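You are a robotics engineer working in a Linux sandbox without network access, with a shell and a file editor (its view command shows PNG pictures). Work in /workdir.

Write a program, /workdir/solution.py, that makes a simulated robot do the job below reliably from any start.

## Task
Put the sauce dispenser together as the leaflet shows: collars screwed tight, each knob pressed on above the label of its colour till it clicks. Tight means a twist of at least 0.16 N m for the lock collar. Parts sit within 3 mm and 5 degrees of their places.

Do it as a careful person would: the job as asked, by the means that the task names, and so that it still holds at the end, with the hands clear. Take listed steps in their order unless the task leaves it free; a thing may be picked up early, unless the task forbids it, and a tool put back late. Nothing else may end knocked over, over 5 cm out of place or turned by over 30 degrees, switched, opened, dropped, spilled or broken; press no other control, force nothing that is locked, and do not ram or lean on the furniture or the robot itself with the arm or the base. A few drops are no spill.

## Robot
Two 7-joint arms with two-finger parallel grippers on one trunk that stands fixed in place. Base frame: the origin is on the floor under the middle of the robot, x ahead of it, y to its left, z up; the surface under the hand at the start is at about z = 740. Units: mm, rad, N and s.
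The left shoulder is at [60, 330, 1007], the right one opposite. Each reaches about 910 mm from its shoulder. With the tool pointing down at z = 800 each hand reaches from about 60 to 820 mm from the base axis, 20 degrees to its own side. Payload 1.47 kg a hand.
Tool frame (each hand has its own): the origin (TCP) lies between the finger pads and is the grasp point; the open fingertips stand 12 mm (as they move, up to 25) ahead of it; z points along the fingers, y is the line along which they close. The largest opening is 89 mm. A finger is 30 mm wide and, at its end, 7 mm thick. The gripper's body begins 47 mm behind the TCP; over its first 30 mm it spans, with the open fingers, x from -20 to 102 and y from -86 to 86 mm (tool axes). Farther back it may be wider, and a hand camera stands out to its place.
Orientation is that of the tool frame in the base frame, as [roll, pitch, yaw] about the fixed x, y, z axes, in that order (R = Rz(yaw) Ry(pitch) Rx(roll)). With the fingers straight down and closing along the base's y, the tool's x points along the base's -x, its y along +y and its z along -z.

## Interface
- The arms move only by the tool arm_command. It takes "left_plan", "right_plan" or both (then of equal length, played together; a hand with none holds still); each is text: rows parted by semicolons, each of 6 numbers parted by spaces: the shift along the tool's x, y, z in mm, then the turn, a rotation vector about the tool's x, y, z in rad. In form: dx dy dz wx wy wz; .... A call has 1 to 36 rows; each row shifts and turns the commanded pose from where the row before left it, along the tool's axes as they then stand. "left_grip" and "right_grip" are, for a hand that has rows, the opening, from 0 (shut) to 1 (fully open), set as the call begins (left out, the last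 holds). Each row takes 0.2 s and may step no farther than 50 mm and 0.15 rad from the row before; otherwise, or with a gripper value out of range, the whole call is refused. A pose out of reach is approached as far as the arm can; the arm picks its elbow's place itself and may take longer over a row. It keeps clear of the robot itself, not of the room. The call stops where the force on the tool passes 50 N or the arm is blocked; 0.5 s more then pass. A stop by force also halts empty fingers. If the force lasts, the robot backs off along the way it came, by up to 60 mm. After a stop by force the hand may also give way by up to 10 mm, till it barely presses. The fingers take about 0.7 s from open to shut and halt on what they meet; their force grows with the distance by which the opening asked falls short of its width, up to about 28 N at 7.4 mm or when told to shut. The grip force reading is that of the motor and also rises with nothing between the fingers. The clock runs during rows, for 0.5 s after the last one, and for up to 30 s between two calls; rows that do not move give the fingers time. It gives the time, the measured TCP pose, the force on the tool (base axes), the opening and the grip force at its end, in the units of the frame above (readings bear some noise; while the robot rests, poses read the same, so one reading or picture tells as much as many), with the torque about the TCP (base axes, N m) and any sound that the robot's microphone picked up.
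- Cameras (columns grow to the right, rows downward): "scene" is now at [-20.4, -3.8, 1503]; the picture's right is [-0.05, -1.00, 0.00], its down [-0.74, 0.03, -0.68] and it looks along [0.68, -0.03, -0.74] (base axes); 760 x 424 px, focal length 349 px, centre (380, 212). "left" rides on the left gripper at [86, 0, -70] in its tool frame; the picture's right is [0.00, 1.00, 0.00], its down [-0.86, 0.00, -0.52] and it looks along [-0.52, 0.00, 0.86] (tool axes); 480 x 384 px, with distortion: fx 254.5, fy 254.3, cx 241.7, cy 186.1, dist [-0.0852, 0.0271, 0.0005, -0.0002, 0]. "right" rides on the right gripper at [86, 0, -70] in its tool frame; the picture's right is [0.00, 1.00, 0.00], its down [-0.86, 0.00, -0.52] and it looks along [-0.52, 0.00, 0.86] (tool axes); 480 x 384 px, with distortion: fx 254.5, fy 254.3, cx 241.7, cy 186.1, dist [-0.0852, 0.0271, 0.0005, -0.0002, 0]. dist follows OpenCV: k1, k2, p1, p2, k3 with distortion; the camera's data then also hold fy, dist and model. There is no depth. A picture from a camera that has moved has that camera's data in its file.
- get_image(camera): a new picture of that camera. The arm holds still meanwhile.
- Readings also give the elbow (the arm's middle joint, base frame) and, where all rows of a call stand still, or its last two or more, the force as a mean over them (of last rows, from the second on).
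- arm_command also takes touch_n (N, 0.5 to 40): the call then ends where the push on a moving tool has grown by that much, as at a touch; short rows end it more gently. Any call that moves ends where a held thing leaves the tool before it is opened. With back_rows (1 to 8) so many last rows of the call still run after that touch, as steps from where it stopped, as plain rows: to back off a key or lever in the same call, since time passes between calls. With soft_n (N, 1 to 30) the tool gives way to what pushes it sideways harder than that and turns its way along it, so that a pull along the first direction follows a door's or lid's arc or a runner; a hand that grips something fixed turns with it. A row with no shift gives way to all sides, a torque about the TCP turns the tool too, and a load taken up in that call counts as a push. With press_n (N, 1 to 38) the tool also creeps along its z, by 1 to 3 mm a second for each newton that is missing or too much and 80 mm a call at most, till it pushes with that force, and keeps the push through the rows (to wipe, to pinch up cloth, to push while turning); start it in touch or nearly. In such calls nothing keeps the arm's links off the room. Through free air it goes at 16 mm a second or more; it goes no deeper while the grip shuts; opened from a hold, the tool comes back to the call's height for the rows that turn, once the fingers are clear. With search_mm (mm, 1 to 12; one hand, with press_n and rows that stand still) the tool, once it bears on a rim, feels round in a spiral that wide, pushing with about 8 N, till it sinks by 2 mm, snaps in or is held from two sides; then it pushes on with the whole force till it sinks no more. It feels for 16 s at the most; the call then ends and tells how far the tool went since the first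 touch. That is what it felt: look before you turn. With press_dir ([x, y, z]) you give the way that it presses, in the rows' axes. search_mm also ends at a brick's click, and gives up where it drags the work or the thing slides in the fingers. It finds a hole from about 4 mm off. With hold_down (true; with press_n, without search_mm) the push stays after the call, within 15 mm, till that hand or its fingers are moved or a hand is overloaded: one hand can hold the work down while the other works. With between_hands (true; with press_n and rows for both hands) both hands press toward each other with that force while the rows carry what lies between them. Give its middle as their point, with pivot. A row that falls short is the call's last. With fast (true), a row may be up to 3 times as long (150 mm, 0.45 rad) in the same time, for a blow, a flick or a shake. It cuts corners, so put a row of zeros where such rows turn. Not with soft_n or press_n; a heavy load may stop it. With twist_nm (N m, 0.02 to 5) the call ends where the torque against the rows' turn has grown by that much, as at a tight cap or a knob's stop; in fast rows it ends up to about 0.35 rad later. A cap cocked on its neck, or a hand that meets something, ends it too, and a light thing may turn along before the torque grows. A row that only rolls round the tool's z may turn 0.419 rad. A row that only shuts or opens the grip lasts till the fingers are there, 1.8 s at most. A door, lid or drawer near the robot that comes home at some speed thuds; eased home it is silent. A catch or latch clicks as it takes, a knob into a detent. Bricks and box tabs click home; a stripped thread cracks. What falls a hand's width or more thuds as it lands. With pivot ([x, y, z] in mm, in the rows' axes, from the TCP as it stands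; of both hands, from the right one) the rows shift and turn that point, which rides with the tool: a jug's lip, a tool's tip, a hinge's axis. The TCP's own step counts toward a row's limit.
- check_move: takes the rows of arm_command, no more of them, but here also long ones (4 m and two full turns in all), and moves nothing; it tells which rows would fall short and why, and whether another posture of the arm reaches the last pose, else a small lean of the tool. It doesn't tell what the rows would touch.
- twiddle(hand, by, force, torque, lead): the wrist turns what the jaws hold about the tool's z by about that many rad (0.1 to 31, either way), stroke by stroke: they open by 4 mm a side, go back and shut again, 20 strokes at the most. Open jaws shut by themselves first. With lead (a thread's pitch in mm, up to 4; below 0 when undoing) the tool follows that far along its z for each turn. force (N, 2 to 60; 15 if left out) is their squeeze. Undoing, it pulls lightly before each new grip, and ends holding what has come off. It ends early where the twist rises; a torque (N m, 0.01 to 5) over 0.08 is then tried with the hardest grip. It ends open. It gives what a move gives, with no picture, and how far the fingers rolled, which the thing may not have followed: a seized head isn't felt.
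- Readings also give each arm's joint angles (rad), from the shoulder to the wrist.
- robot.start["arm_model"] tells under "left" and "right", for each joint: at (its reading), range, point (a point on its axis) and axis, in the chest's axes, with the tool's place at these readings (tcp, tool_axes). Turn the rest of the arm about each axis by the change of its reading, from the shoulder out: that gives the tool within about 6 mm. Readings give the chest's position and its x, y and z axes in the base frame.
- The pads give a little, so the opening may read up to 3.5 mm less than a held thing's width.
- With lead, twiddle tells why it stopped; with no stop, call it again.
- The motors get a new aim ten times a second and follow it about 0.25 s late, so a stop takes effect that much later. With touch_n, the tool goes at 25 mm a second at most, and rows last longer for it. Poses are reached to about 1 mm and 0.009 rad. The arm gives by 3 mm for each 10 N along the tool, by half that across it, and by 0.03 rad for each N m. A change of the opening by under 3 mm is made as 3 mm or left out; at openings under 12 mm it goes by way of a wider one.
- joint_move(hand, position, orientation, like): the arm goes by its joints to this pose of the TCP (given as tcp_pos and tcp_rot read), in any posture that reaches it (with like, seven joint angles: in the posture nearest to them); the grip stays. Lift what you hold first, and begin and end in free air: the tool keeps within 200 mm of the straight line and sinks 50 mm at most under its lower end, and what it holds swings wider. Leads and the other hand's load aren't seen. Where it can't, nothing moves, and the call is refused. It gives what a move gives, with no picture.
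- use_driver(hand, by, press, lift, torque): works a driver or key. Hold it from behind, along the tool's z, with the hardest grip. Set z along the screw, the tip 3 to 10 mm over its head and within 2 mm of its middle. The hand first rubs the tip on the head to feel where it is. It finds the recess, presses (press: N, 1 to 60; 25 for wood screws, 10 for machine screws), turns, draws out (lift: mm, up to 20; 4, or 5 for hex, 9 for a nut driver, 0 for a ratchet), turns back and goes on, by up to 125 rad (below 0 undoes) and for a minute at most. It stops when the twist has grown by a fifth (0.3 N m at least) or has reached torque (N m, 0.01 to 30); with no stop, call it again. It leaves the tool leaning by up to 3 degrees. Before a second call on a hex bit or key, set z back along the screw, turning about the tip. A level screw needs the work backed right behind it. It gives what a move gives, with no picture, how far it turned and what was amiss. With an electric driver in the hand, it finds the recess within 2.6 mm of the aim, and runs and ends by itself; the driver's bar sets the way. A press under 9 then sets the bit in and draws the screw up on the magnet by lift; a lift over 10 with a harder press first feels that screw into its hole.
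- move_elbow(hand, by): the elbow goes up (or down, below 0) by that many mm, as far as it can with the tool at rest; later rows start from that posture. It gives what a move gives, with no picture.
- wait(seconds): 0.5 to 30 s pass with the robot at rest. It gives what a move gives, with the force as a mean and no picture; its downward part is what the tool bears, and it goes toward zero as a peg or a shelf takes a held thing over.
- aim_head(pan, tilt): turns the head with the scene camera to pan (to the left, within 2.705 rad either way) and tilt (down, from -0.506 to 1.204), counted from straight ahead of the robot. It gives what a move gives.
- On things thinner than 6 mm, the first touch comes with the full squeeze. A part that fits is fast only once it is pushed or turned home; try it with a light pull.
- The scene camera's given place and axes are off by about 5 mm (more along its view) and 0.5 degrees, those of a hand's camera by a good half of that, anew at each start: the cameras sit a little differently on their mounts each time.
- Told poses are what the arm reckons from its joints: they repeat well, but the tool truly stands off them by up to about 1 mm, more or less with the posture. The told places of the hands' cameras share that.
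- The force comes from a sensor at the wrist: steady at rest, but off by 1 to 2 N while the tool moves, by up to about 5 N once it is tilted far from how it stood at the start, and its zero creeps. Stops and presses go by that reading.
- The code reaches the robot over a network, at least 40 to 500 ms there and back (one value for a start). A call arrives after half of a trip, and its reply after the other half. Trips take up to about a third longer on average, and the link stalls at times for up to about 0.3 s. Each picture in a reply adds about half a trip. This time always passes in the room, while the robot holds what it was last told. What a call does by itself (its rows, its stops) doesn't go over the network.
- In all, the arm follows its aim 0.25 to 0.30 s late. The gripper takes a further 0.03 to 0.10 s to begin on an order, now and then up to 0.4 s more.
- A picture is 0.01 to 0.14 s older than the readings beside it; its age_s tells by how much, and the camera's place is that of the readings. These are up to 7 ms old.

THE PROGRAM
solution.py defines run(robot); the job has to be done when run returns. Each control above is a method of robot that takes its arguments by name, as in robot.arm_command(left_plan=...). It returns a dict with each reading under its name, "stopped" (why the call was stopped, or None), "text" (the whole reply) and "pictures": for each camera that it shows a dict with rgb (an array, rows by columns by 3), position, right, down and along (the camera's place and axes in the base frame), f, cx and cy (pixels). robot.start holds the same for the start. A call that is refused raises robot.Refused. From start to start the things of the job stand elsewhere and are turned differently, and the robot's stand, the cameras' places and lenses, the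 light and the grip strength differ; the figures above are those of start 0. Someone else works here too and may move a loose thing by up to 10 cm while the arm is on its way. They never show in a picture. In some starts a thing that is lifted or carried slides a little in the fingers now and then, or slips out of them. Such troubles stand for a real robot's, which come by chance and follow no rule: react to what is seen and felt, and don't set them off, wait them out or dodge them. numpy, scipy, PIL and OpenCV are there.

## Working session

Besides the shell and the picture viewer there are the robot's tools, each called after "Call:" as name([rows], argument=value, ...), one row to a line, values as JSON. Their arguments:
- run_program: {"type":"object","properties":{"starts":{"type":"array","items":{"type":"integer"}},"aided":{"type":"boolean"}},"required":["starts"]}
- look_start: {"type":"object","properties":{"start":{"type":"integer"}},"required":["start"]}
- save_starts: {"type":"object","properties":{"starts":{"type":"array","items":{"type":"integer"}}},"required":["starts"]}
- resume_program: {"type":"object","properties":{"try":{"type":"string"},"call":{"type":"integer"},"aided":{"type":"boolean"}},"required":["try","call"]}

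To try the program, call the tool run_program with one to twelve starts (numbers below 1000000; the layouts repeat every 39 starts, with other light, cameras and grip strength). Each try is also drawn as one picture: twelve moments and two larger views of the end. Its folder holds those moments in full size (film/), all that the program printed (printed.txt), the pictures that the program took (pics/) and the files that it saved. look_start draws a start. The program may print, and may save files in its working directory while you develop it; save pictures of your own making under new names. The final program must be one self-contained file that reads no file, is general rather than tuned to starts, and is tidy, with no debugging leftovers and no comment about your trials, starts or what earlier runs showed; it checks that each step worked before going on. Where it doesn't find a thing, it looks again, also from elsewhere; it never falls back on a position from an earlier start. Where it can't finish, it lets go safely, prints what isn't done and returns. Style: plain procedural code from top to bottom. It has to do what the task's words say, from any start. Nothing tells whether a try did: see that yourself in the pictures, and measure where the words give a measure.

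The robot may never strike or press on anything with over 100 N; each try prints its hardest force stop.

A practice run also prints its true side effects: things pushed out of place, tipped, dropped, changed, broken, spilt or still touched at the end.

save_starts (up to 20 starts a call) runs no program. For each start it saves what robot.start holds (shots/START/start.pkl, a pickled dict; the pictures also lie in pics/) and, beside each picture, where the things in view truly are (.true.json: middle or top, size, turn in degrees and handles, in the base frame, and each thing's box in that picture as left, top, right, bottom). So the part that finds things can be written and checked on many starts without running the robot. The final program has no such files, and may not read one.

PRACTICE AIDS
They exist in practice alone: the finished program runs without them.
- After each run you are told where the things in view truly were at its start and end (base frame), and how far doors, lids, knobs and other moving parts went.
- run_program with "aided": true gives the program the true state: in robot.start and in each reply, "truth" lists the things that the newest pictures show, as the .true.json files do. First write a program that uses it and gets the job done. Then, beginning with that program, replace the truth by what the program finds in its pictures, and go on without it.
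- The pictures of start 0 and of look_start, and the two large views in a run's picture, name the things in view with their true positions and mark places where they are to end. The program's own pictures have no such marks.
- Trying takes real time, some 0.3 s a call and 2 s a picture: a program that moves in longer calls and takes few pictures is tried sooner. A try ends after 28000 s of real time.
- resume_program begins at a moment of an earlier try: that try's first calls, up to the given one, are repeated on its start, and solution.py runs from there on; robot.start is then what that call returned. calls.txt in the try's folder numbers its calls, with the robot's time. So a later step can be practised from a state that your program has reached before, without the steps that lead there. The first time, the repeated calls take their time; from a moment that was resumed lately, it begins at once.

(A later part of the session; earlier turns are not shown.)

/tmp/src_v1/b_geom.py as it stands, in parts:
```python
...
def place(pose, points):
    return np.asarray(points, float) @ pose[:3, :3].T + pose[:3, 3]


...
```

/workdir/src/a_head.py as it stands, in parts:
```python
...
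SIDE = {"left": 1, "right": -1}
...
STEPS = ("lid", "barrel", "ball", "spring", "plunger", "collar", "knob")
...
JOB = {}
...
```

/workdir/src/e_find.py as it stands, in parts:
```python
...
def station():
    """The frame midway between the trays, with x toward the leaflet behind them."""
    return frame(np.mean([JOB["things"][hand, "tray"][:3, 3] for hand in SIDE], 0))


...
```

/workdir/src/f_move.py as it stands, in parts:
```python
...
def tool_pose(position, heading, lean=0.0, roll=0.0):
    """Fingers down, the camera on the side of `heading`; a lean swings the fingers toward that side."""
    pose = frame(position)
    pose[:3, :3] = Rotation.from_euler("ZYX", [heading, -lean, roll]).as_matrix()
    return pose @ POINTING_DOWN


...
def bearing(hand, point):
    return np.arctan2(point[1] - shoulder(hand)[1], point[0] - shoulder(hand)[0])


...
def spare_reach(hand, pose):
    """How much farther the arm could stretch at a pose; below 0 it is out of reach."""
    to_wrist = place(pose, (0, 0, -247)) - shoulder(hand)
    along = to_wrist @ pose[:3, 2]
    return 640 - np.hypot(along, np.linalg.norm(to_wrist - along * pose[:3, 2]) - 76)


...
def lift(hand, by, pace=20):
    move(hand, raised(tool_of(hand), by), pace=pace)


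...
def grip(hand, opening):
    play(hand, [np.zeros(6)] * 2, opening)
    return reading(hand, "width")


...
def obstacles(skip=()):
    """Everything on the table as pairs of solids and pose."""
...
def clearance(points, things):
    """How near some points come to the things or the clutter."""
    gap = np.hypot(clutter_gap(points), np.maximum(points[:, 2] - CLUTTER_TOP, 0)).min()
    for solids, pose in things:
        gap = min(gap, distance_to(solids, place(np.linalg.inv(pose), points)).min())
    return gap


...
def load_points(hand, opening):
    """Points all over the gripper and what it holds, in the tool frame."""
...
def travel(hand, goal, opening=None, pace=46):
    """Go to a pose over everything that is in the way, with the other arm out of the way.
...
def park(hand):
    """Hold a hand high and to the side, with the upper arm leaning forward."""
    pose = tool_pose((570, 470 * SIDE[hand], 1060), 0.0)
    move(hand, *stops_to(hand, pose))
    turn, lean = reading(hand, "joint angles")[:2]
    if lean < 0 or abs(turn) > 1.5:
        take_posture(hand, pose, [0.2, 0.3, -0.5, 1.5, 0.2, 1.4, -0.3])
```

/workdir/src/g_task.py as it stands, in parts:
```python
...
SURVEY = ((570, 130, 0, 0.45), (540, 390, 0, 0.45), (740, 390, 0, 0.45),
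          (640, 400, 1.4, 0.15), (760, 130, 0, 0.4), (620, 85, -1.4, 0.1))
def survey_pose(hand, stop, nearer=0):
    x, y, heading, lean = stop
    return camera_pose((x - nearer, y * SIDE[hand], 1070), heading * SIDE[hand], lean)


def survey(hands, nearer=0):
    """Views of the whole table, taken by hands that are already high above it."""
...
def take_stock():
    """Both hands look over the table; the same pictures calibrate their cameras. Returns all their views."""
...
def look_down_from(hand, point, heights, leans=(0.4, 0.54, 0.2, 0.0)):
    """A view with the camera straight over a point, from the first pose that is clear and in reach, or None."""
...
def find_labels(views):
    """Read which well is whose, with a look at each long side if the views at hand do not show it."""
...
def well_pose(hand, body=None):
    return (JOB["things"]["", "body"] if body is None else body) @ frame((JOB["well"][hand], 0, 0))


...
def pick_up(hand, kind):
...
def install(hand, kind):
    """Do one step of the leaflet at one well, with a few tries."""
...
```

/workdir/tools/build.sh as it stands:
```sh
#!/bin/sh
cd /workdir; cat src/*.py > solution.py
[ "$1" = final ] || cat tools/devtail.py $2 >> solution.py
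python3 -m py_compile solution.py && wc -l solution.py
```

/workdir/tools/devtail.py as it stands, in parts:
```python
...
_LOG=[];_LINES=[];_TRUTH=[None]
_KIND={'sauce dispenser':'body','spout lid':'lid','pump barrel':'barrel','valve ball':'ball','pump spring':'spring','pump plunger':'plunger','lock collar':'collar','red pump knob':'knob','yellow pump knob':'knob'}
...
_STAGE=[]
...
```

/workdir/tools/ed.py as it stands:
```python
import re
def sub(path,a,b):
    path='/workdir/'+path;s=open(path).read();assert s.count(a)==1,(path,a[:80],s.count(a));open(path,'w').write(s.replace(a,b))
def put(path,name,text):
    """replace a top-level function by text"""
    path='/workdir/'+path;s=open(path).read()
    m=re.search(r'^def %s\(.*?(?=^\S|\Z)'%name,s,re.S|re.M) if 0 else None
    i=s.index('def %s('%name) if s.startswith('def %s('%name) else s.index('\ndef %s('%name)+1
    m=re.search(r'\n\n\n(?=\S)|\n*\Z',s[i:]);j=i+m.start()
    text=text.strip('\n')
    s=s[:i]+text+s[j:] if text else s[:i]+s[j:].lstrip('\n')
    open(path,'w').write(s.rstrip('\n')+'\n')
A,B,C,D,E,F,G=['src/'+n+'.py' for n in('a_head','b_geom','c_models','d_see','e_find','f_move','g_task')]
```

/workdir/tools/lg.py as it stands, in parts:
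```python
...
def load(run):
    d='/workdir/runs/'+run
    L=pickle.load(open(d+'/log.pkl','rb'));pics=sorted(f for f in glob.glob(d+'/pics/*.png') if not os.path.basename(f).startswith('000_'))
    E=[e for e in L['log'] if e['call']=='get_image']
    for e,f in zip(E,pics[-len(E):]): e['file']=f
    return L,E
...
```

View /tmp/m.png

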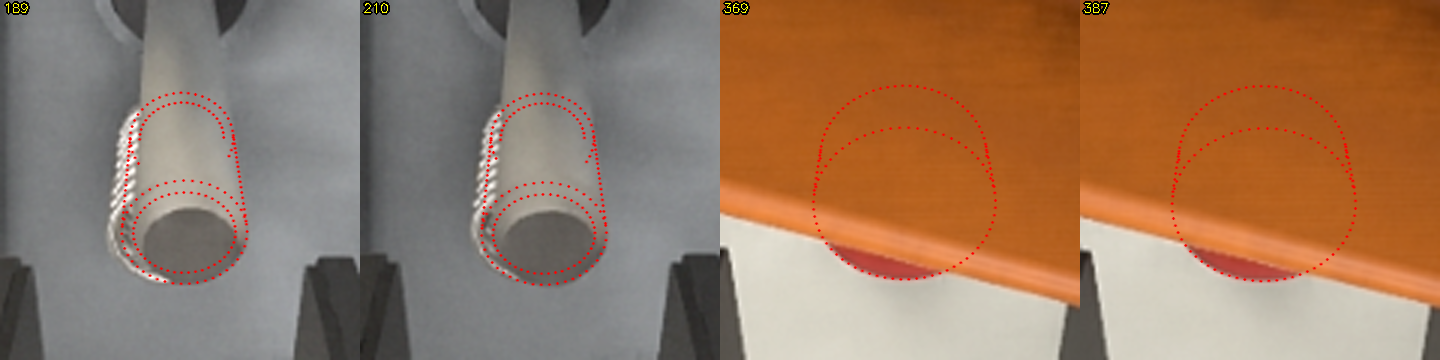

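```bash
cd /workdir
cat > /tmp/a.py <<'E'
exec(open('/workdir/tools/lg.py').read())
L,E=load('018_start7')
for e in E:
    if 436<e['n']<462: print(e['n'],e['reply']['t'] if 't' in e['reply'] else '',[(t['centre'],t['tilt']) for t in e['reply']['truth'] if 'yellow' in t['name']])
e=[e for e in L['log'] if e['n']==444][0];print({k:v for k,v in e['reply'].items() if k.startswith('right') or k in('stopped','heard','t')})
R=np.array([list(map(float,x.split())) for x in e['args']['right_plan'].split(';')]);print(np.linalg.norm(R[:,:3],axis=1).round(0))
for s in (3,7,8,14,17,19,6,9):
    L,E=load('018_start%d'%s);prev=None
    for e in L['log'][3:]:
        if e['call']=='joint_move':
            h=e['args']['hand'];print(s,e['n'],h[0],np.array(prev['reply'][h+'_joint angles']),prev['reply'][h+'_width'],'%.1f s'%(e['reply']['t']-prev['reply']['t']))
        if 'left_joint angles' in e['reply']: prev=e
E
python3 /tmp/a.py | cut -c1-420
```

```text
438  [([530.0, -360.0, 755.0], 0)]
448  [([491.0, -47.0, 843.0], 0)]
450  [([491.0, -47.0, 843.0], 0)]
452  [([491.0, -47.0, 843.0], 0)]
454  [([491.0, -47.0, 843.0], 0)]
456  [([491.0, -47.0, 843.0], 0)]
458  [([491.0, -47.0, 843.0], 0)]
{'stopped': 'stopped in row 13 (right hand): the held thing left the tool; the commanded pose is now the measured one', 't': 812.1, 'right_tcp_pos': [514.5, -209.9, 971.5], 'right_tcp_rot': [3.14, -0.002, 1.192], 'right_wrist_force': [0.6, 0.5, 0.7], 'right_torque': [-0.08, 0.06, 0.0], 'right_width': 0.0, 'right_grasp_force': 20.4, 'right_joint angles': [0.489, -0.002, -0.23, 2.032, 0.0, 1.11, -0.934], 'right_elbow':
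[16. 31. 31. 31. 31. 16.  7. 18. 30. 32. 32. 32. 32. 32. 32. 32. 32. 30. 18.  7.]
3 87 r [ 2.27 -0.21 -2.45  1.57 -0.14  1.41 -0.17] 88.8 3.3 s
3 246 l [ 1.82 -0.5  -1.75  1.54 -0.49  1.51  0.07] 88.8 2.7 s
7 215 r [ 1.96 -0.33 -2.03  1.55 -0.3   1.45 -0.06] 88.4 3.0 s
7 407 l [ 2.16 -0.24 -2.32  1.56 -0.17  1.42 -0.15] 52.8 3.2 s
8 59 l [ 1.88 -0.4  -1.91  1.54 -0.37  1.47 -0.01] 88.9 3.0 s
14 283 l [ 1.91 -0.36 -1.97  1.55 -0.33  1.45 -0.04] 88.9 2.9 s
14 451 r [ 1.87 -0.39 -1.9   1.56 -0.36  1.45 -0.02] 88.9 2.8 s
17 241 r [ 1.82 -0.81 -1.48  1.5  -0.81  1.7   0.26] 88.8 2.9 s
19 397 l [ 1.84 -0.48 -1.8   1.54 -0.46  1.5   0.04] 89.0 2.7 s
19 426 r [ 1.88 -0.4  -1.9   1.54 -0.38  1.47 -0.01] 89.0 2.7 s
6 64 l [ 1.84 -0.44 -1.83  1.55 -0.42  1.48  0.02] 88.8 2.9 s
9 187 r [ 2.1  -0.27 -2.23  1.55 -0.21  1.42 -0.13] 88.3 2.9 s
9 327 r [ 1.86 -0.41 -1.87  1.55 -0.39  1.47  0.  ] 88.8 2.7 s
```

```bash
cd /workdir; cat > tools/scatter.py <<'E'


def assemble():
    find_labels(take_stock())
    body=JOB["things"]["","body"];rnd=np.random.default_rng(int(abs(body[0,3])*7+abs(body[1,3])))
    for h in SIDE: install(h,'lid')
    spots=[]
    for h in SIDE:
        for kind in ('barrel','plunger','spring','collar','knob','ball'):
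            try:
                pick_up(h,kind)
                for _ in range(200):
                    top=rnd.random()<0.25 and kind!='barrel'
                    p=place(well_pose(h),(rnd.uniform(-35,35),rnd.uniform(35,50),0)) if top else np.array([rnd.uniform(430,720),station()[1,3]+SIDE[h]*rnd.uniform(130,380),0])
                    p[2]=832 if top else 744
                    lean=rnd.uniform(0.7,1.3) if kind!='ball' else 0
                    tool=tool_pose(p+(0,0,rnd.uniform(55,85)),bearing(h,p)+rnd.uniform(-1,1),lean)
                    if spare_reach(h,tool)>20 and all(np.linalg.norm(p[:2]-s)>60 for s in spots) and clearance(place(tool,load_points(h,60)),obstacles())>8 and (top or clearance(np.array([p+(0,0,15)]),[o for o in obstacles() if len(o[0])!=4])>45): break
                spots.append(p[:2]);travel(h,tool);JOB['held'].pop(h);grip(h,89);lift(h,100)
            except Trouble as t: print(h,kind,t)
    for h in SIDE: park(h)
    for h in SIDE:
        _STAGE.append(('final_survey',));n0=len(_LOG)
        travel(h,survey_pose(h,SURVEY[0]),opening=89);survey([h]);_STAGE.pop()
        T={(t['name'],tuple(t['centre'])):t for e in _LOG[n0:] if e['call']=='get_image' for t in e['reply']['truth']}
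        _STAGE.append(('final_close',))
        for t in T.values():
            if _KIND.get(t['name']) in STEPS[1:] and (t['centre'][1]-station()[1,3])*SIDE[h]>0 and t['centre'][2]>700:
                try: look_down_from(h,t['centre'],range(int(t['centre'][2])+170,1100,30))
                except Trouble: pass
        _STAGE.pop()
E
tools/build.sh dev tools/scatter.py
```

```text
1636 solution.py
```

Call:
run_program(starts=[2,9,11,13], aided=true)

```text
start 2: the program ran to its end; ended at 429 s after 295 calls; force stops 0; side effects: none; picture: runs/019_start2/film.png
truly, at the start (base frame, mm): sauce dispenser middle [554.0, -80.0, 784.0], turned -94.0 degrees; spout lid middle [661.0, 218.0, 777.0], turned -90.0 degrees; pump barrel middle [710.0, 105.0, 799.0], turned -90.0 degrees; valve ball middle [412.0, 222.0, 748.0], turned -103.0 degrees; pump spring middle [510.0, 113.0, 764.0], turned -116.0 degrees; pump plunger middle [600.0, 125.0, 791.0], turned -88.0 degrees; spout lid middle [661.0, -378.0, 777.0], turned -90.0 degrees; pump barrel middle [710.0, -265.0, 799.0], turned -90.0 degrees; valve ball middle [508.0, -420.0, 752.0], turned -47.0 degrees; pump spring middle [546.0, -253.0, 764.0], turned 100.0 degrees; pump plunger middle [635.0, -265.0, 791.0], turned -90.0 degrees; lock collar middle [519.0, 182.0, 752.0], turned 173.0 degrees; red pump knob middle [516.0, 326.0, 751.0], turned -127.0 degrees; lock collar middle [508.0, -309.0, 752.0], turned 42.0 degrees; yellow pump knob middle [436.0, -361.0, 751.0], turned 76.0 degrees; second pump tray middle [620.0, -335.0, 753.0], turned -90.0 degrees
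truly, at the end (base frame, mm): sauce dispenser middle [554.0, -80.0, 784.0], turned -94.0 degrees; spout lid middle [544.0, -19.0, 854.0], turned -94.0 degrees; pump barrel middle [512.0, 309.0, 759.0], turned 5.0 degrees; valve ball middle [466.0, 199.0, 748.0], turned -146.0 degrees; pump spring middle [600.0, -8.0, 844.0], turned -90.0 degrees; pump plunger middle [598.0, 296.0, 750.0], turned -168.0 degrees; spout lid middle [534.0, -137.0, 854.0], turned -94.0 degrees; pump barrel middle [611.0, -318.0, 763.0], turned -97.0 degrees; valve ball middle [689.0, -397.0, 752.0], turned -134.0 degrees; pump spring middle [614.0, -150.0, 844.0], turned 82.0 degrees; pump plunger middle [667.0, -427.0, 754.0], turned -86.0 degrees; lock collar middle [607.0, 185.0, 752.0], turned 5.0 degrees; red pump knob middle [511.0, 345.0, 751.0], turned -127.0 degrees; lock collar middle [455.0, -278.0, 748.0], turned -147.0 degrees; yellow pump knob middle [522.0, -352.0, 755.0], turned 8.0 degrees; teal t-shirt middle [704.0, 420.0, 787.0], its own corners (two of the hem, then the upper outer ends) [[706.0, 326.0, 748.0], [685.0, 432.0, 746.0], [829.0, 333.0, 756.0], [640.0, 354.0, 745.0]], the middle of its top edge [743.0, 529.0, 749.0], 12% lying open
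left knob the knob is not where it was
done 2 of 14, 295 calls, sim 429 s, real 910 s

start 9: the program ran to its end; ended at 227 s after 155 calls; force stops 0; side effects: pump ball0 is still touched; picture: runs/019_start9/film.png
truly, at the start (base frame, mm): sauce dispenser middle [570.0, 21.0, 784.0], turned -93.0 degrees; spout lid middle [661.0, 318.0, 777.0], turned -90.0 degrees; pump barrel middle [509.0, 199.0, 799.0], turned -39.0 degrees; valve ball middle [449.0, 326.0, 748.0], turned 75.0 degrees; pump spring middle [565.0, 200.0, 764.0], turned -90.0 degrees; pump plunger middle [635.0, 205.0, 791.0], turned -90.0 degrees; spout lid middle [661.0, -278.0, 777.0], turned -90.0 degrees; pump barrel middle [674.0, -154.0, 799.0], turned 54.0 degrees; valve ball middle [439.0, -291.0, 748.0], turned -89.0 degrees; pump spring middle [468.0, -179.0, 760.0], turned -87.0 degrees; pump plunger middle [589.0, -158.0, 791.0], turned 77.0 degrees; lock collar middle [560.0, 290.0, 752.0], turned -90.0 degrees; red pump knob middle [458.0, 271.0, 751.0], turned -59.0 degrees; lock collar middle [560.0, -250.0, 752.0], turned -90.0 degrees; yellow pump knob middle [503.0, -321.0, 755.0], turned 54.0 degrees; first pump tray middle [620.0, 275.0, 753.0], turned -90.0 degrees
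truly, at the end (base frame, mm): sauce dispenser middle [570.0, 21.0, 784.0], turned -93.0 degrees; spout lid middle [558.0, 82.0, 854.0], turned -93.0 degrees; pump barrel middle [602.0, 338.0, 763.0], turned 14.0 degrees; valve ball middle [569.0, 472.0, 1041.0], turned 76.0 degrees; pump spring middle [619.0, 241.0, 756.0], turned -120.0 degrees; pump plunger middle [708.0, 377.0, 757.0], turned -39.0 degrees; spout lid middle [552.0, -37.0, 854.0], turned -93.0 degrees; pump barrel middle [674.0, -154.0, 799.0], turned 54.0 degrees; valve ball middle [439.0, -291.0, 748.0], turned -89.0 degrees; pump spring middle [468.0, -179.0, 760.0], turned -87.0 degrees; pump plunger middle [589.0, -158.0, 791.0], turned 77.0 degrees; lock collar middle [563.0, 284.0, 752.0], turned -89.0 degrees; red pump knob middle [603.0, 54.0, 849.0], turned -119.0 degrees; lock collar middle [560.0, -250.0, 752.0], turned -90.0 degrees; yellow pump knob middle [503.0, -321.0, 755.0], turned 54.0 degrees; red napkin middle [573.0, -495.0, 765.0], its own corners [[520.0, -403.0, 746.0], [520.0, -548.0, 747.0], [600.0, -587.0, 789.0], [634.0, -407.0, 746.0]], 35% lying open
left collar the jaws did not close on the collar
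Not finished: it found no way there; nothing moved
t=f(*a,**k)
             ~^^^^^^^^
  File "solution.py", line 892, in take_posture
    command("joint_move", hand=hand, position=pose[:3, 3].tolist(), like=joints,
    ~~~~~~~^^^^^^^^^^^^^^^^^^^^^^^^^^^^^^^^^^^^^^^^^^^^^^^^^^^^^^^^^^^^^^^^^^^^^
            orientation=Rotation.from_matrix(pose[:3, :3]).as_euler("xyz").tolist())
            ^^^^^^^^^^^^^^^^^^^^^^^^^^^^^^^^^^^^^^^^^^^^^^^^^^^^^^^^^^^^^^^^^^^^^^^^
  File "solution.py", line 646, in command
    JOB["reading"] = getattr(JOB["robot"], name)(**arguments)
                     ~~~~~~~~~~~~~~~~~~~~~~~~~~~^^^^^^^^^^^^^
  File "solution.py", line 1545, in f
    out=getattr(s.r,name)(**kw);_N[0]+=1
           ~~~~~~~~~~~~^^
Refused: it found no way there; nothing moved

done 2 of 14, 153 calls, sim 227 s, real 538 s

start 11: the program ran to its end; ended at 297 s after 174 calls; force stops 0; side effects: pump spring1 is still touched; picture: runs/019_start11/film.png
truly, at the start (base frame, mm): sauce dispenser middle [635.0, -30.0, 784.0], turned -90.0 degrees; spout lid middle [711.0, 268.0, 777.0], turned -90.0 degrees; pump barrel middle [623.0, 135.0, 799.0], turned -134.0 degrees; valve ball middle [497.0, 319.0, 748.0], turned 2.0 degrees; pump spring middle [554.0, 148.0, 764.0], turned 140.0 degrees; pump plunger middle [685.0, 155.0, 791.0], turned -90.0 degrees; spout lid middle [711.0, -328.0, 777.0], turned -90.0 degrees; pump barrel middle [642.0, -195.0, 799.0], turned 153.0 degrees; valve ball middle [505.0, -325.0, 748.0], turned -104.0 degrees; pump spring middle [547.0, -207.0, 764.0], turned 110.0 degrees; pump plunger middle [707.0, -239.0, 791.0], turned -57.0 degrees; lock collar middle [502.0, 264.0, 748.0], turned 107.0 degrees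; red pump knob middle [547.0, 361.0, 751.0], turned -42.0 degrees; lock collar middle [488.0, -375.0, 748.0], turned 156.0 degrees; yellow pump knob middle [490.0, -279.0, 751.0], turned 71.0 degrees; second pump tray middle [670.0, -285.0, 753.0], turned -90.0 degrees
truly, at the end (base frame, mm): sauce dispenser middle [635.0, -30.0, 784.0], turned -90.0 degrees; spout lid middle [621.0, 29.0, 854.0], turned -90.0 degrees; pump barrel middle [699.0, 231.0, 763.0], turned -123.0 degrees; valve ball middle [473.0, 330.0, 748.0], turned 33.0 degrees; pump spring middle [495.0, 102.0, 752.0], turned 41.0 degrees; pump plunger middle [793.0, -3.0, 750.0], turned 11.0 degrees; spout lid middle [619.0, -89.0, 854.0], turned -90.0 degrees; pump barrel middle [642.0, -195.0, 799.0], turned 153.0 degrees; valve ball middle [505.0, -325.0, 748.0], turned -104.0 degrees; pump spring middle [571.0, -469.0, 1031.0], turned 75.0 degrees; lock collar middle [470.0, 251.0, 748.0], turned -13.0 degrees; red pump knob middle [582.0, 353.0, 758.0], turned 36.0 degrees; lock collar middle [488.0, -375.0, 748.0], turned 156.0 degrees; yellow pump knob middle [490.0, -279.0, 751.0], turned 71.0 degrees; red napkin middle [623.0, -545.0, 765.0], its own corners [[570.0, -453.0, 746.0], [570.0, -598.0, 747.0], [650.0, -637.0, 789.0], [684.0, -457.0, 746.0]], 35% lying open; cane basket middle [595.0, -528.0, 760.0], turned -90.0 degrees
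right barrel the arm did not get where it was sent: out of reach
Not finished: it found no way there; nothing moved
Traceback (most recent call last):
  File "solution.py", line 1601, in run
    try: _run0(_Robot(robot))
         ~~~~~^^^^^^^^^^^^^^^
  File "solution.py", line 1530, in run
    park(hand)
    ~~~~^^^^^^
  File "solution.py", line 900, in park
    move(hand, *stops_to(hand, pose))
    ~~~~^^^^^^^^^^^^^^^^^^^^^^^^^^^^^
  File "solution.py", line 756, in move
    raise Trouble("the arm did not get where it was sent: %s" % (stopped or "out of reach"))
<run_path>.Trouble: the arm did not get where it was sent: out of reach

done 2 of 14, 173 calls, sim 297 s, real 604 s

start 13: the program ran to its end; ended at 350 s after 224 calls; force stops 0; side effects: pump ball1 is still touched; picture: runs/019_start13/film.png
truly, at the start (base frame, mm): sauce dispenser middle [568.0, -86.0, 784.0], turned -31.0 degrees; spout lid middle [711.0, 218.0, 777.0], turned -90.0 degrees; pump barrel middle [760.0, 105.0, 799.0], turned -90.0 degrees; valve ball middle [573.0, 243.0, 752.0], turned 110.0 degrees; pump spring middle [615.0, 100.0, 764.0], turned -90.0 degrees; pump plunger middle [685.0, 105.0, 791.0], turned -90.0 degrees; spout lid middle [711.0, -378.0, 777.0], turned -90.0 degrees; pump barrel middle [760.0, -265.0, 799.0], turned -90.0 degrees; valve ball middle [572.0, -405.0, 752.0], turned 46.0 degrees; pump spring middle [550.0, -249.0, 764.0], turned -76.0 degrees; pump plunger middle [685.0, -265.0, 791.0], turned -90.0 degrees; lock collar middle [610.0, 190.0, 752.0], turned -90.0 degrees; red pump knob middle [576.0, 337.0, 751.0], turned -171.0 degrees; lock collar middle [610.0, -350.0, 752.0], turned -90.0 degrees; yellow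 pump knob middle [512.0, -342.0, 751.0], turned -39.0 degrees; first pump tray middle [670.0, 175.0, 753.0], turned -90.0 degrees
truly, at the end (base frame, mm): sauce dispenser middle [568.0, -86.0, 784.0], turned -31.0 degrees; spout lid middle [509.0, -69.0, 854.0], turned -31.0 degrees; pump barrel middle [481.0, 250.0, 759.0], turned -137.0 degrees; valve ball middle [705.0, 196.0, 752.0], turned 151.0 degrees; pump spring middle [525.0, -16.0, 844.0], turned -104.0 degrees; pump plunger middle [669.0, 336.0, 750.0], turned -105.0 degrees; spout lid middle [611.0, -129.0, 854.0], turned -31.0 degrees; pump barrel middle [511.0, -199.0, 759.0], turned -62.0 degrees; valve ball middle [568.0, -446.0, 994.0], turned -15.0 degrees; pump spring middle [418.0, -351.0, 752.0], turned 64.0 degrees; pump plunger middle [725.0, 45.0, 755.0], turned -15.0 degrees; lock collar middle [617.0, 221.0, 752.0], turned 151.0 degrees; red pump knob middle [492.0, 195.0, 758.0], turned -46.0 degrees; lock collar middle [695.0, -431.0, 756.0], turned -164.0 degrees; yellow pump knob middle [557.0, -353.0, 755.0], turned -110.0 degrees; cane basket middle [595.0, -578.0, 760.0], turned -90.0 degrees
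right ball the arm did not get where it was sent: out of reach
Not finished: the arm did not get where it was sent: out of reach
Traceback (most recent call last):
  File "solution.py", line 1601, in run
    try: _run0(_Robot(robot))
         ~~~~~^^^^^^^^^^^^^^^
  File "solution.py", line 1530, in run
    park(hand)
    ~~~~^^^^^^
  File "solution.py", line 900, in park
    move(hand, *stops_to(hand, pose))
    ~~~~^^^^^^^^^^^^^^^^^^^^^^^^^^^^^
  File "solution.py", line 756, in move
    raise Trouble("the arm did not get where it was sent: %s" % (stopped or "out of reach"))
<run_path>.Trouble: the arm did not get where it was sent: out of reach

done 2 of 14, 224 calls, sim 350 s, real 744 s
```

```bash
cd /workdir; ls; wc -l src/*.py tools/*.py; cat src/a_head.py src/b_geom.py src/c_models.py
```

```text
__pycache__
pics
runs
shots
solution.py
src
start0
tools
    43 src/a_head.py
    59 src/b_geom.py
   105 src/c_models.py
   140 src/d_see.py
   288 src/e_find.py
   268 src/f_move.py
   627 src/g_task.py
    61 tools/base0.py
    52 tools/bundle.py
    16 tools/bundle_all.py
    23 tools/cam.py
    24 tools/det.py
    54 tools/dev.py
    75 tools/devtail.py
    57 tools/dims.py
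    63 tools/dims2.py
    13 tools/ed.py
    23 tools/fingers.py
    10 tools/lay.py
    22 tools/lg.py
    19 tools/mont.py
    31 tools/scatter.py
    27 tools/stats.py
    42 tools/survey0.py
     8 tools/sv.py
  2150 total
"""Assemble the two-well sauce dispenser as its leaflet shows.

Each arm builds the pump whose knob lies on its side. Parts are found and measured by matching the outlines of
simple solid models to the hand cameras' pictures. Units are mm, rad and N; poses are 4 x 4 matrices.
"""
import cv2
import numpy as np
from scipy.spatial.transform import Rotation

SIDE = {"left": 1, "right": -1}
TABLE = 740.0
STEPS = ("lid", "barrel", "ball", "spring", "plunger", "collar", "knob")

# width: the opening that the jaws read on the part. tips: heights over its foot at which the fingertips may be.
# seat: the height of its foot over the table when it is in place. rest: that height when the hand lets go of it.
PARTS = {
    "lid": {"width": 11.9, "height": 65, "tips": (26,), "seat": 80, "rest": 80},
    "barrel": {"width": 32.8, "height": 110, "tips": (90, 93), "seat": 17, "rest": 17},
    "ball": {"width": 15.5, "height": 16, "tips": (2, 4, 5.5), "seat": 25, "rest": 129},
    "spring": {"width": 23.8, "height": 40, "tips": (22, 26), "seat": 47, "rest": 109},
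    "plunger": {"width": 11.9, "height": 95, "tips": (62, 68), "seat": 87, "rest": 87},
    "collar": {"width": 43.5, "height": 17, "tips": (2, 5, 7.5), "seat": 115, "rest": 121},
    "knob": {"width": 35.6, "height": 23, "tips": (3, 6, 8), "seat": 172, "rest": 174},
}

# The narrow places that each part passes on its way down: the thing that it meets there, how high the part's foot
# then is over that thing's foot, the play to each side, and the step by which a part that sticks there is turned.
GATES = {
    "lid": [("body", 88, 1.2, 0.006)],
    "barrel": [("lid", 12, 0.8, 0), ("lid", -51, 1.0, 0.035)],
    "ball": [("barrel", 110, 5, 0)],
    "spring": [("barrel", 110, 1.2, 0)],
    "plunger": [("barrel", 110, 0.8, 0)],
    "collar": [("plunger", 95, 1.2, 0), ("barrel", 110, 0.7, 0)],
    "knob": [("plunger", 95, 0.9, 0)],
}

# What is known at the moment: the robot, its last reading, the cameras' mounts and where the things are.
JOB = {}


class Trouble(Exception):
    """A step did not go as planned."""


# ---------------------------------------------------------------- geometry

def frame(position, yaw=0.0):
    pose = np.eye(4)
    pose[:3, :3] = Rotation.from_euler("z", yaw).as_matrix()
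    pose[:3, 3] = position
    return pose


def motion(step):
    """The pose of a shift (first three numbers) and a rotation vector (last three)."""
    pose = np.eye(4)
    pose[:3, :3] = Rotation.from_rotvec(step[3:]).as_matrix()
    pose[:3, 3] = step[:3]
    return pose


def step_between(a, b):
    change = np.linalg.inv(a) @ b
    return np.r_[change[:3, 3], Rotation.from_matrix(change[:3, :3]).as_rotvec()]


def place(pose, points):
    return np.asarray(points, float) @ pose[:3, :3].T + pose[:3, 3]


def unit(vectors):
    return vectors / (np.linalg.norm(vectors, axis=-1, keepdims=True) + 1e-9)


def yaw_of(pose):
    return np.arctan2(pose[1, 0], pose[0, 0])


def wrap(angle, period=2 * np.pi):
    return (angle + period / 2) % period - period / 2


def distance_to(solids, points):
    """Signed distance to the nearest of some cylinders (r, z0, z1) and boxes (x0, x1, y0, y1, z0, z1)."""
    x, y, z = np.moveaxis(points, -1, 0)
    nearest = np.full(x.shape, 1e3)
    for solid in solids:
        if len(solid) == 3:
            gaps = [np.hypot(x, y) - solid[0]]
        else:
            gaps = [np.maximum(solid[0] - x, x - solid[1]), np.maximum(solid[2] - y, y - solid[3])]
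        gaps = np.array(gaps + [np.maximum(solid[-2] - z, z - solid[-1])])
        outside = np.sqrt((np.maximum(gaps, 0) ** 2).sum(0))
        nearest = np.minimum(nearest, outside + np.minimum(gaps.max(0), 0))
    return nearest


def box_points(box, spacing=1e3):
    """Points all over a box; with no spacing, its corners."""
    axes = [np.linspace(a, b, 1 + int(np.ceil(abs(b - a) / spacing))) for a, b in np.reshape(box, (3, 2))]
    return np.stack(np.meshgrid(*axes), -1).reshape(-1, 3)


# ---------------------------------------------------------------- models
# An edge is a list of rows: point, tangent, thickness. With a thickness it is the middle line of a round rod of
# that radius, and shows as the two sides of the rod. Every part has its origin under its foot and z up.

def ring(radius, z, thickness=0.0, spacing=1.5):
    a = np.linspace(0, 2 * np.pi, max(16, int(2 * np.pi * radius / spacing)), endpoint=False)
    flat = np.zeros_like(a)
    return np.c_[radius * np.cos(a), radius * np.sin(a), flat + z, -np.sin(a), np.cos(a), flat, flat + thickness]


def line(a, b, thickness=0.0, spacing=2.0):
    a, b = np.array(a, float), np.array(b, float)
    count = max(2, int(np.linalg.norm(b - a) / spacing))
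    points = a + (b - a) * ((np.arange(count) + 0.5) / count)[:, None]
    return np.c_[points, np.tile(np.r_[unit(b - a), thickness], (count, 1))]


def rectangle(x0, x1, y0, y1, z, corner=1.0, thickness=0.0, spacing=2.0):
    sides = [line((x0 + corner, y, z), (x1 - corner, y, z), thickness, spacing) for y in (y0, y1)]
    ends = [line((x, y0 + corner, z), (x, y1 - corner, z), thickness, spacing) for x in (x0, x1)]
    return np.vstack(sides + ends)


def rod(radius, z0, z1, spacing=2.0):
    return line((0, 0, z0), (0, 0, z1), radius, spacing)


def model(edges, solids):
    return {"edges": np.vstack(edges), "solids": solids}


MODELS = {
    "body": model([rectangle(3.1, 118.4, -67.7, 67.7, 86.2, 12, 1.5, 4),
                   rectangle(-118.4, -3.1, -67.7, 67.7, 86.2, 12, 1.5, 4)], [(-120, 120, -70, 70, 0, 84)]),
    "tray": model([rectangle(-109.4, 109.4, -139.4, 139.4, 8.5, 14, 0, 5)], []),
    "lid": model([rectangle(-58, 58, -70, 70, 12, 3, 0, 3), ring(17, 12),
                  rectangle(21.5, 25.5, -20, 20, 24), rectangle(-25.5, -21.5, -20, 20, 24),
                  line((0, -52, 15), (0, -52, 46), 5.8)],
                 [(-58, 58, -70, 70, 0, 12), (21.5, 25.5, -20, 20, 12, 24), (-25.5, -21.5, -20, 20, 12, 24)]),
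    "barrel": model([ring(16.8, 110), ring(13.5, 110), rod(16.75, 84, 108), rod(16.75, 2, 72), ring(16.75, 0),
                     rectangle(-20.3, 20.3, -20.3, 20.3, 82, spacing=1), rectangle(-20.3, 20.3, -20.3, 20.3, 75)],
                    [(16.6, 0, 110), (-20.3, 20.3, -20.3, 20.3, 75, 82)]),
    "ball": model([ring(0, 8, 7.8)], []),
    "spring": model([ring(10.9, 38.5, 1.1), ring(10.9, 1.5, 1.1), rod(12, 2, 38)], [(10, 0, 38)]),
    "plunger": model([ring(12.75, 0), ring(12.75, 13), rod(12.75, 0, 13), rod(5.95, 14, 92), ring(4.85, 95, spacing=1)],
                     [(12.75, 0, 13), (5.9, 13, 92)]),
    "collar": model([ring(22.1, 0.3), ring(22.1, 17), rod(22.1, 0, 17), ring(6.9, 17)], [(22.1, 0.3, 17)]),
    "knob": model([ring(17.8, 0), rod(17.8, 0, 17), ring(15.8, 17.3, 1.9)], [(17.8, 0, 17.3), (15.5, 17, 21)]),
    "spout": model([line((0, -52, 12), (0, -52, 48), 5.5), line((0, -62, 58.5), (0, -86, 58.5), 5.5),
                    line((0, -62, 58.5), (0, -86, 58.5), 3.4)], []),
    "stem": model([rod(5.95, 48, 92), ring(4.85, 95, spacing=1)], [(5.9, 13, 92)]),
}

# What the hand has to keep clear of, where that is more than the model's solids.
HULLS = {
    "body": [(-121, 121, -71, 71, 0, 88)],
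    "tray": [(-110, -105, -140, 140, 0, 9), (105, 110, -140, 140, 0, 9),
             (-110, 110, -140, -135, 0, 9), (-110, 110, 135, 140, 0, 9)],
    "lid": MODELS["lid"]["solids"] + [(-6, 6, -98, -46, 0, 65)],
    "barrel": [(17, 0, 110), (-20, 20, -20, 20, 0, 82)],
    "ball": [(8, 0, 16)],
    "spring": [(12, 0, 40)],
    "knob": [(18, 0, 23)],
}
TRAY_FLOOR = 4.0
# The holder rings on a tray: how far inward and how far ahead of its middle, radius and height.
HOLDERS = {"barrel": (71, 90, 21, 26), "plunger": (71, 15, 17, 14), "ball": (30, -105, 8, 8)}


def fingertip(width):
    """How far the fingertips stand ahead of the TCP at an opening."""
    return np.sqrt(55 ** 2 - (width / 2 - 9) ** 2) - 30.04


def hand_boxes(width):
    """The gripper as boxes in the tool frame: first the fingers, then links, body, camera and wrist."""
    half, tip = width / 2, fingertip(width)
    elbow_y, elbow_z = np.interp(width, (0, 26, 53, 89), (52, 66, 76, 89)), tip - 59 - 0.15 * width
    finger = [(-16, 16, half, half + 7, tip - 43, tip), (-8, 8, half + 7, half + 13, tip - 45, tip - 10)]
    links = [(-15, 15, half + 6, half + 24, tip - 65, tip - 36), (-9, 9, half + 20, elbow_y, -75, elbow_z + 6)]
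    mirrored = [(x0, x1, -y1, -y0, z0, z1) for x0, x1, y0, y1, z0, z1 in finger + links]
    rest = [(-24, 24, -55, 55, -80, -47), (-40, 40, -52, 52, -170, -80), (40, 113, -18, 18, -105, -62)]
    return finger + mirrored[:2] + links + mirrored[2:] + rest


def hand_points(width):
    boxes = hand_boxes(width)
    return [np.vstack([box_points(box, spacing) for box in part])
            for part, spacing in ((boxes[:4], 7), (boxes[4:], 15))]


FINGER_EDGES = [((14.3, 2.5, -0.6), (14.3, 6.0, -0.6)), ((11, 0.2, -2.2), (-11, 0.2, -2.2)),
                ((-14.2, 0.2, -5), (-14.2, 0.2, -34)), ((16.1, 7.1, -3), (16.1, 7.1, -9)),
                ((8.1, 14.1, -14), (8.1, 14.1, -29)), ((-15.2, 3.5, -41), (-15.2, 6, -41))]


def finger_model(width):
    edges = []
    for side in (1, -1):
        for ends in FINGER_EDGES:
            a, b = (np.array(ends) + (0, width / 2, fingertip(width))) * (1, side, 1)
            edges.append(line(a, b, spacing=1.0))
    return model(edges, [])
```

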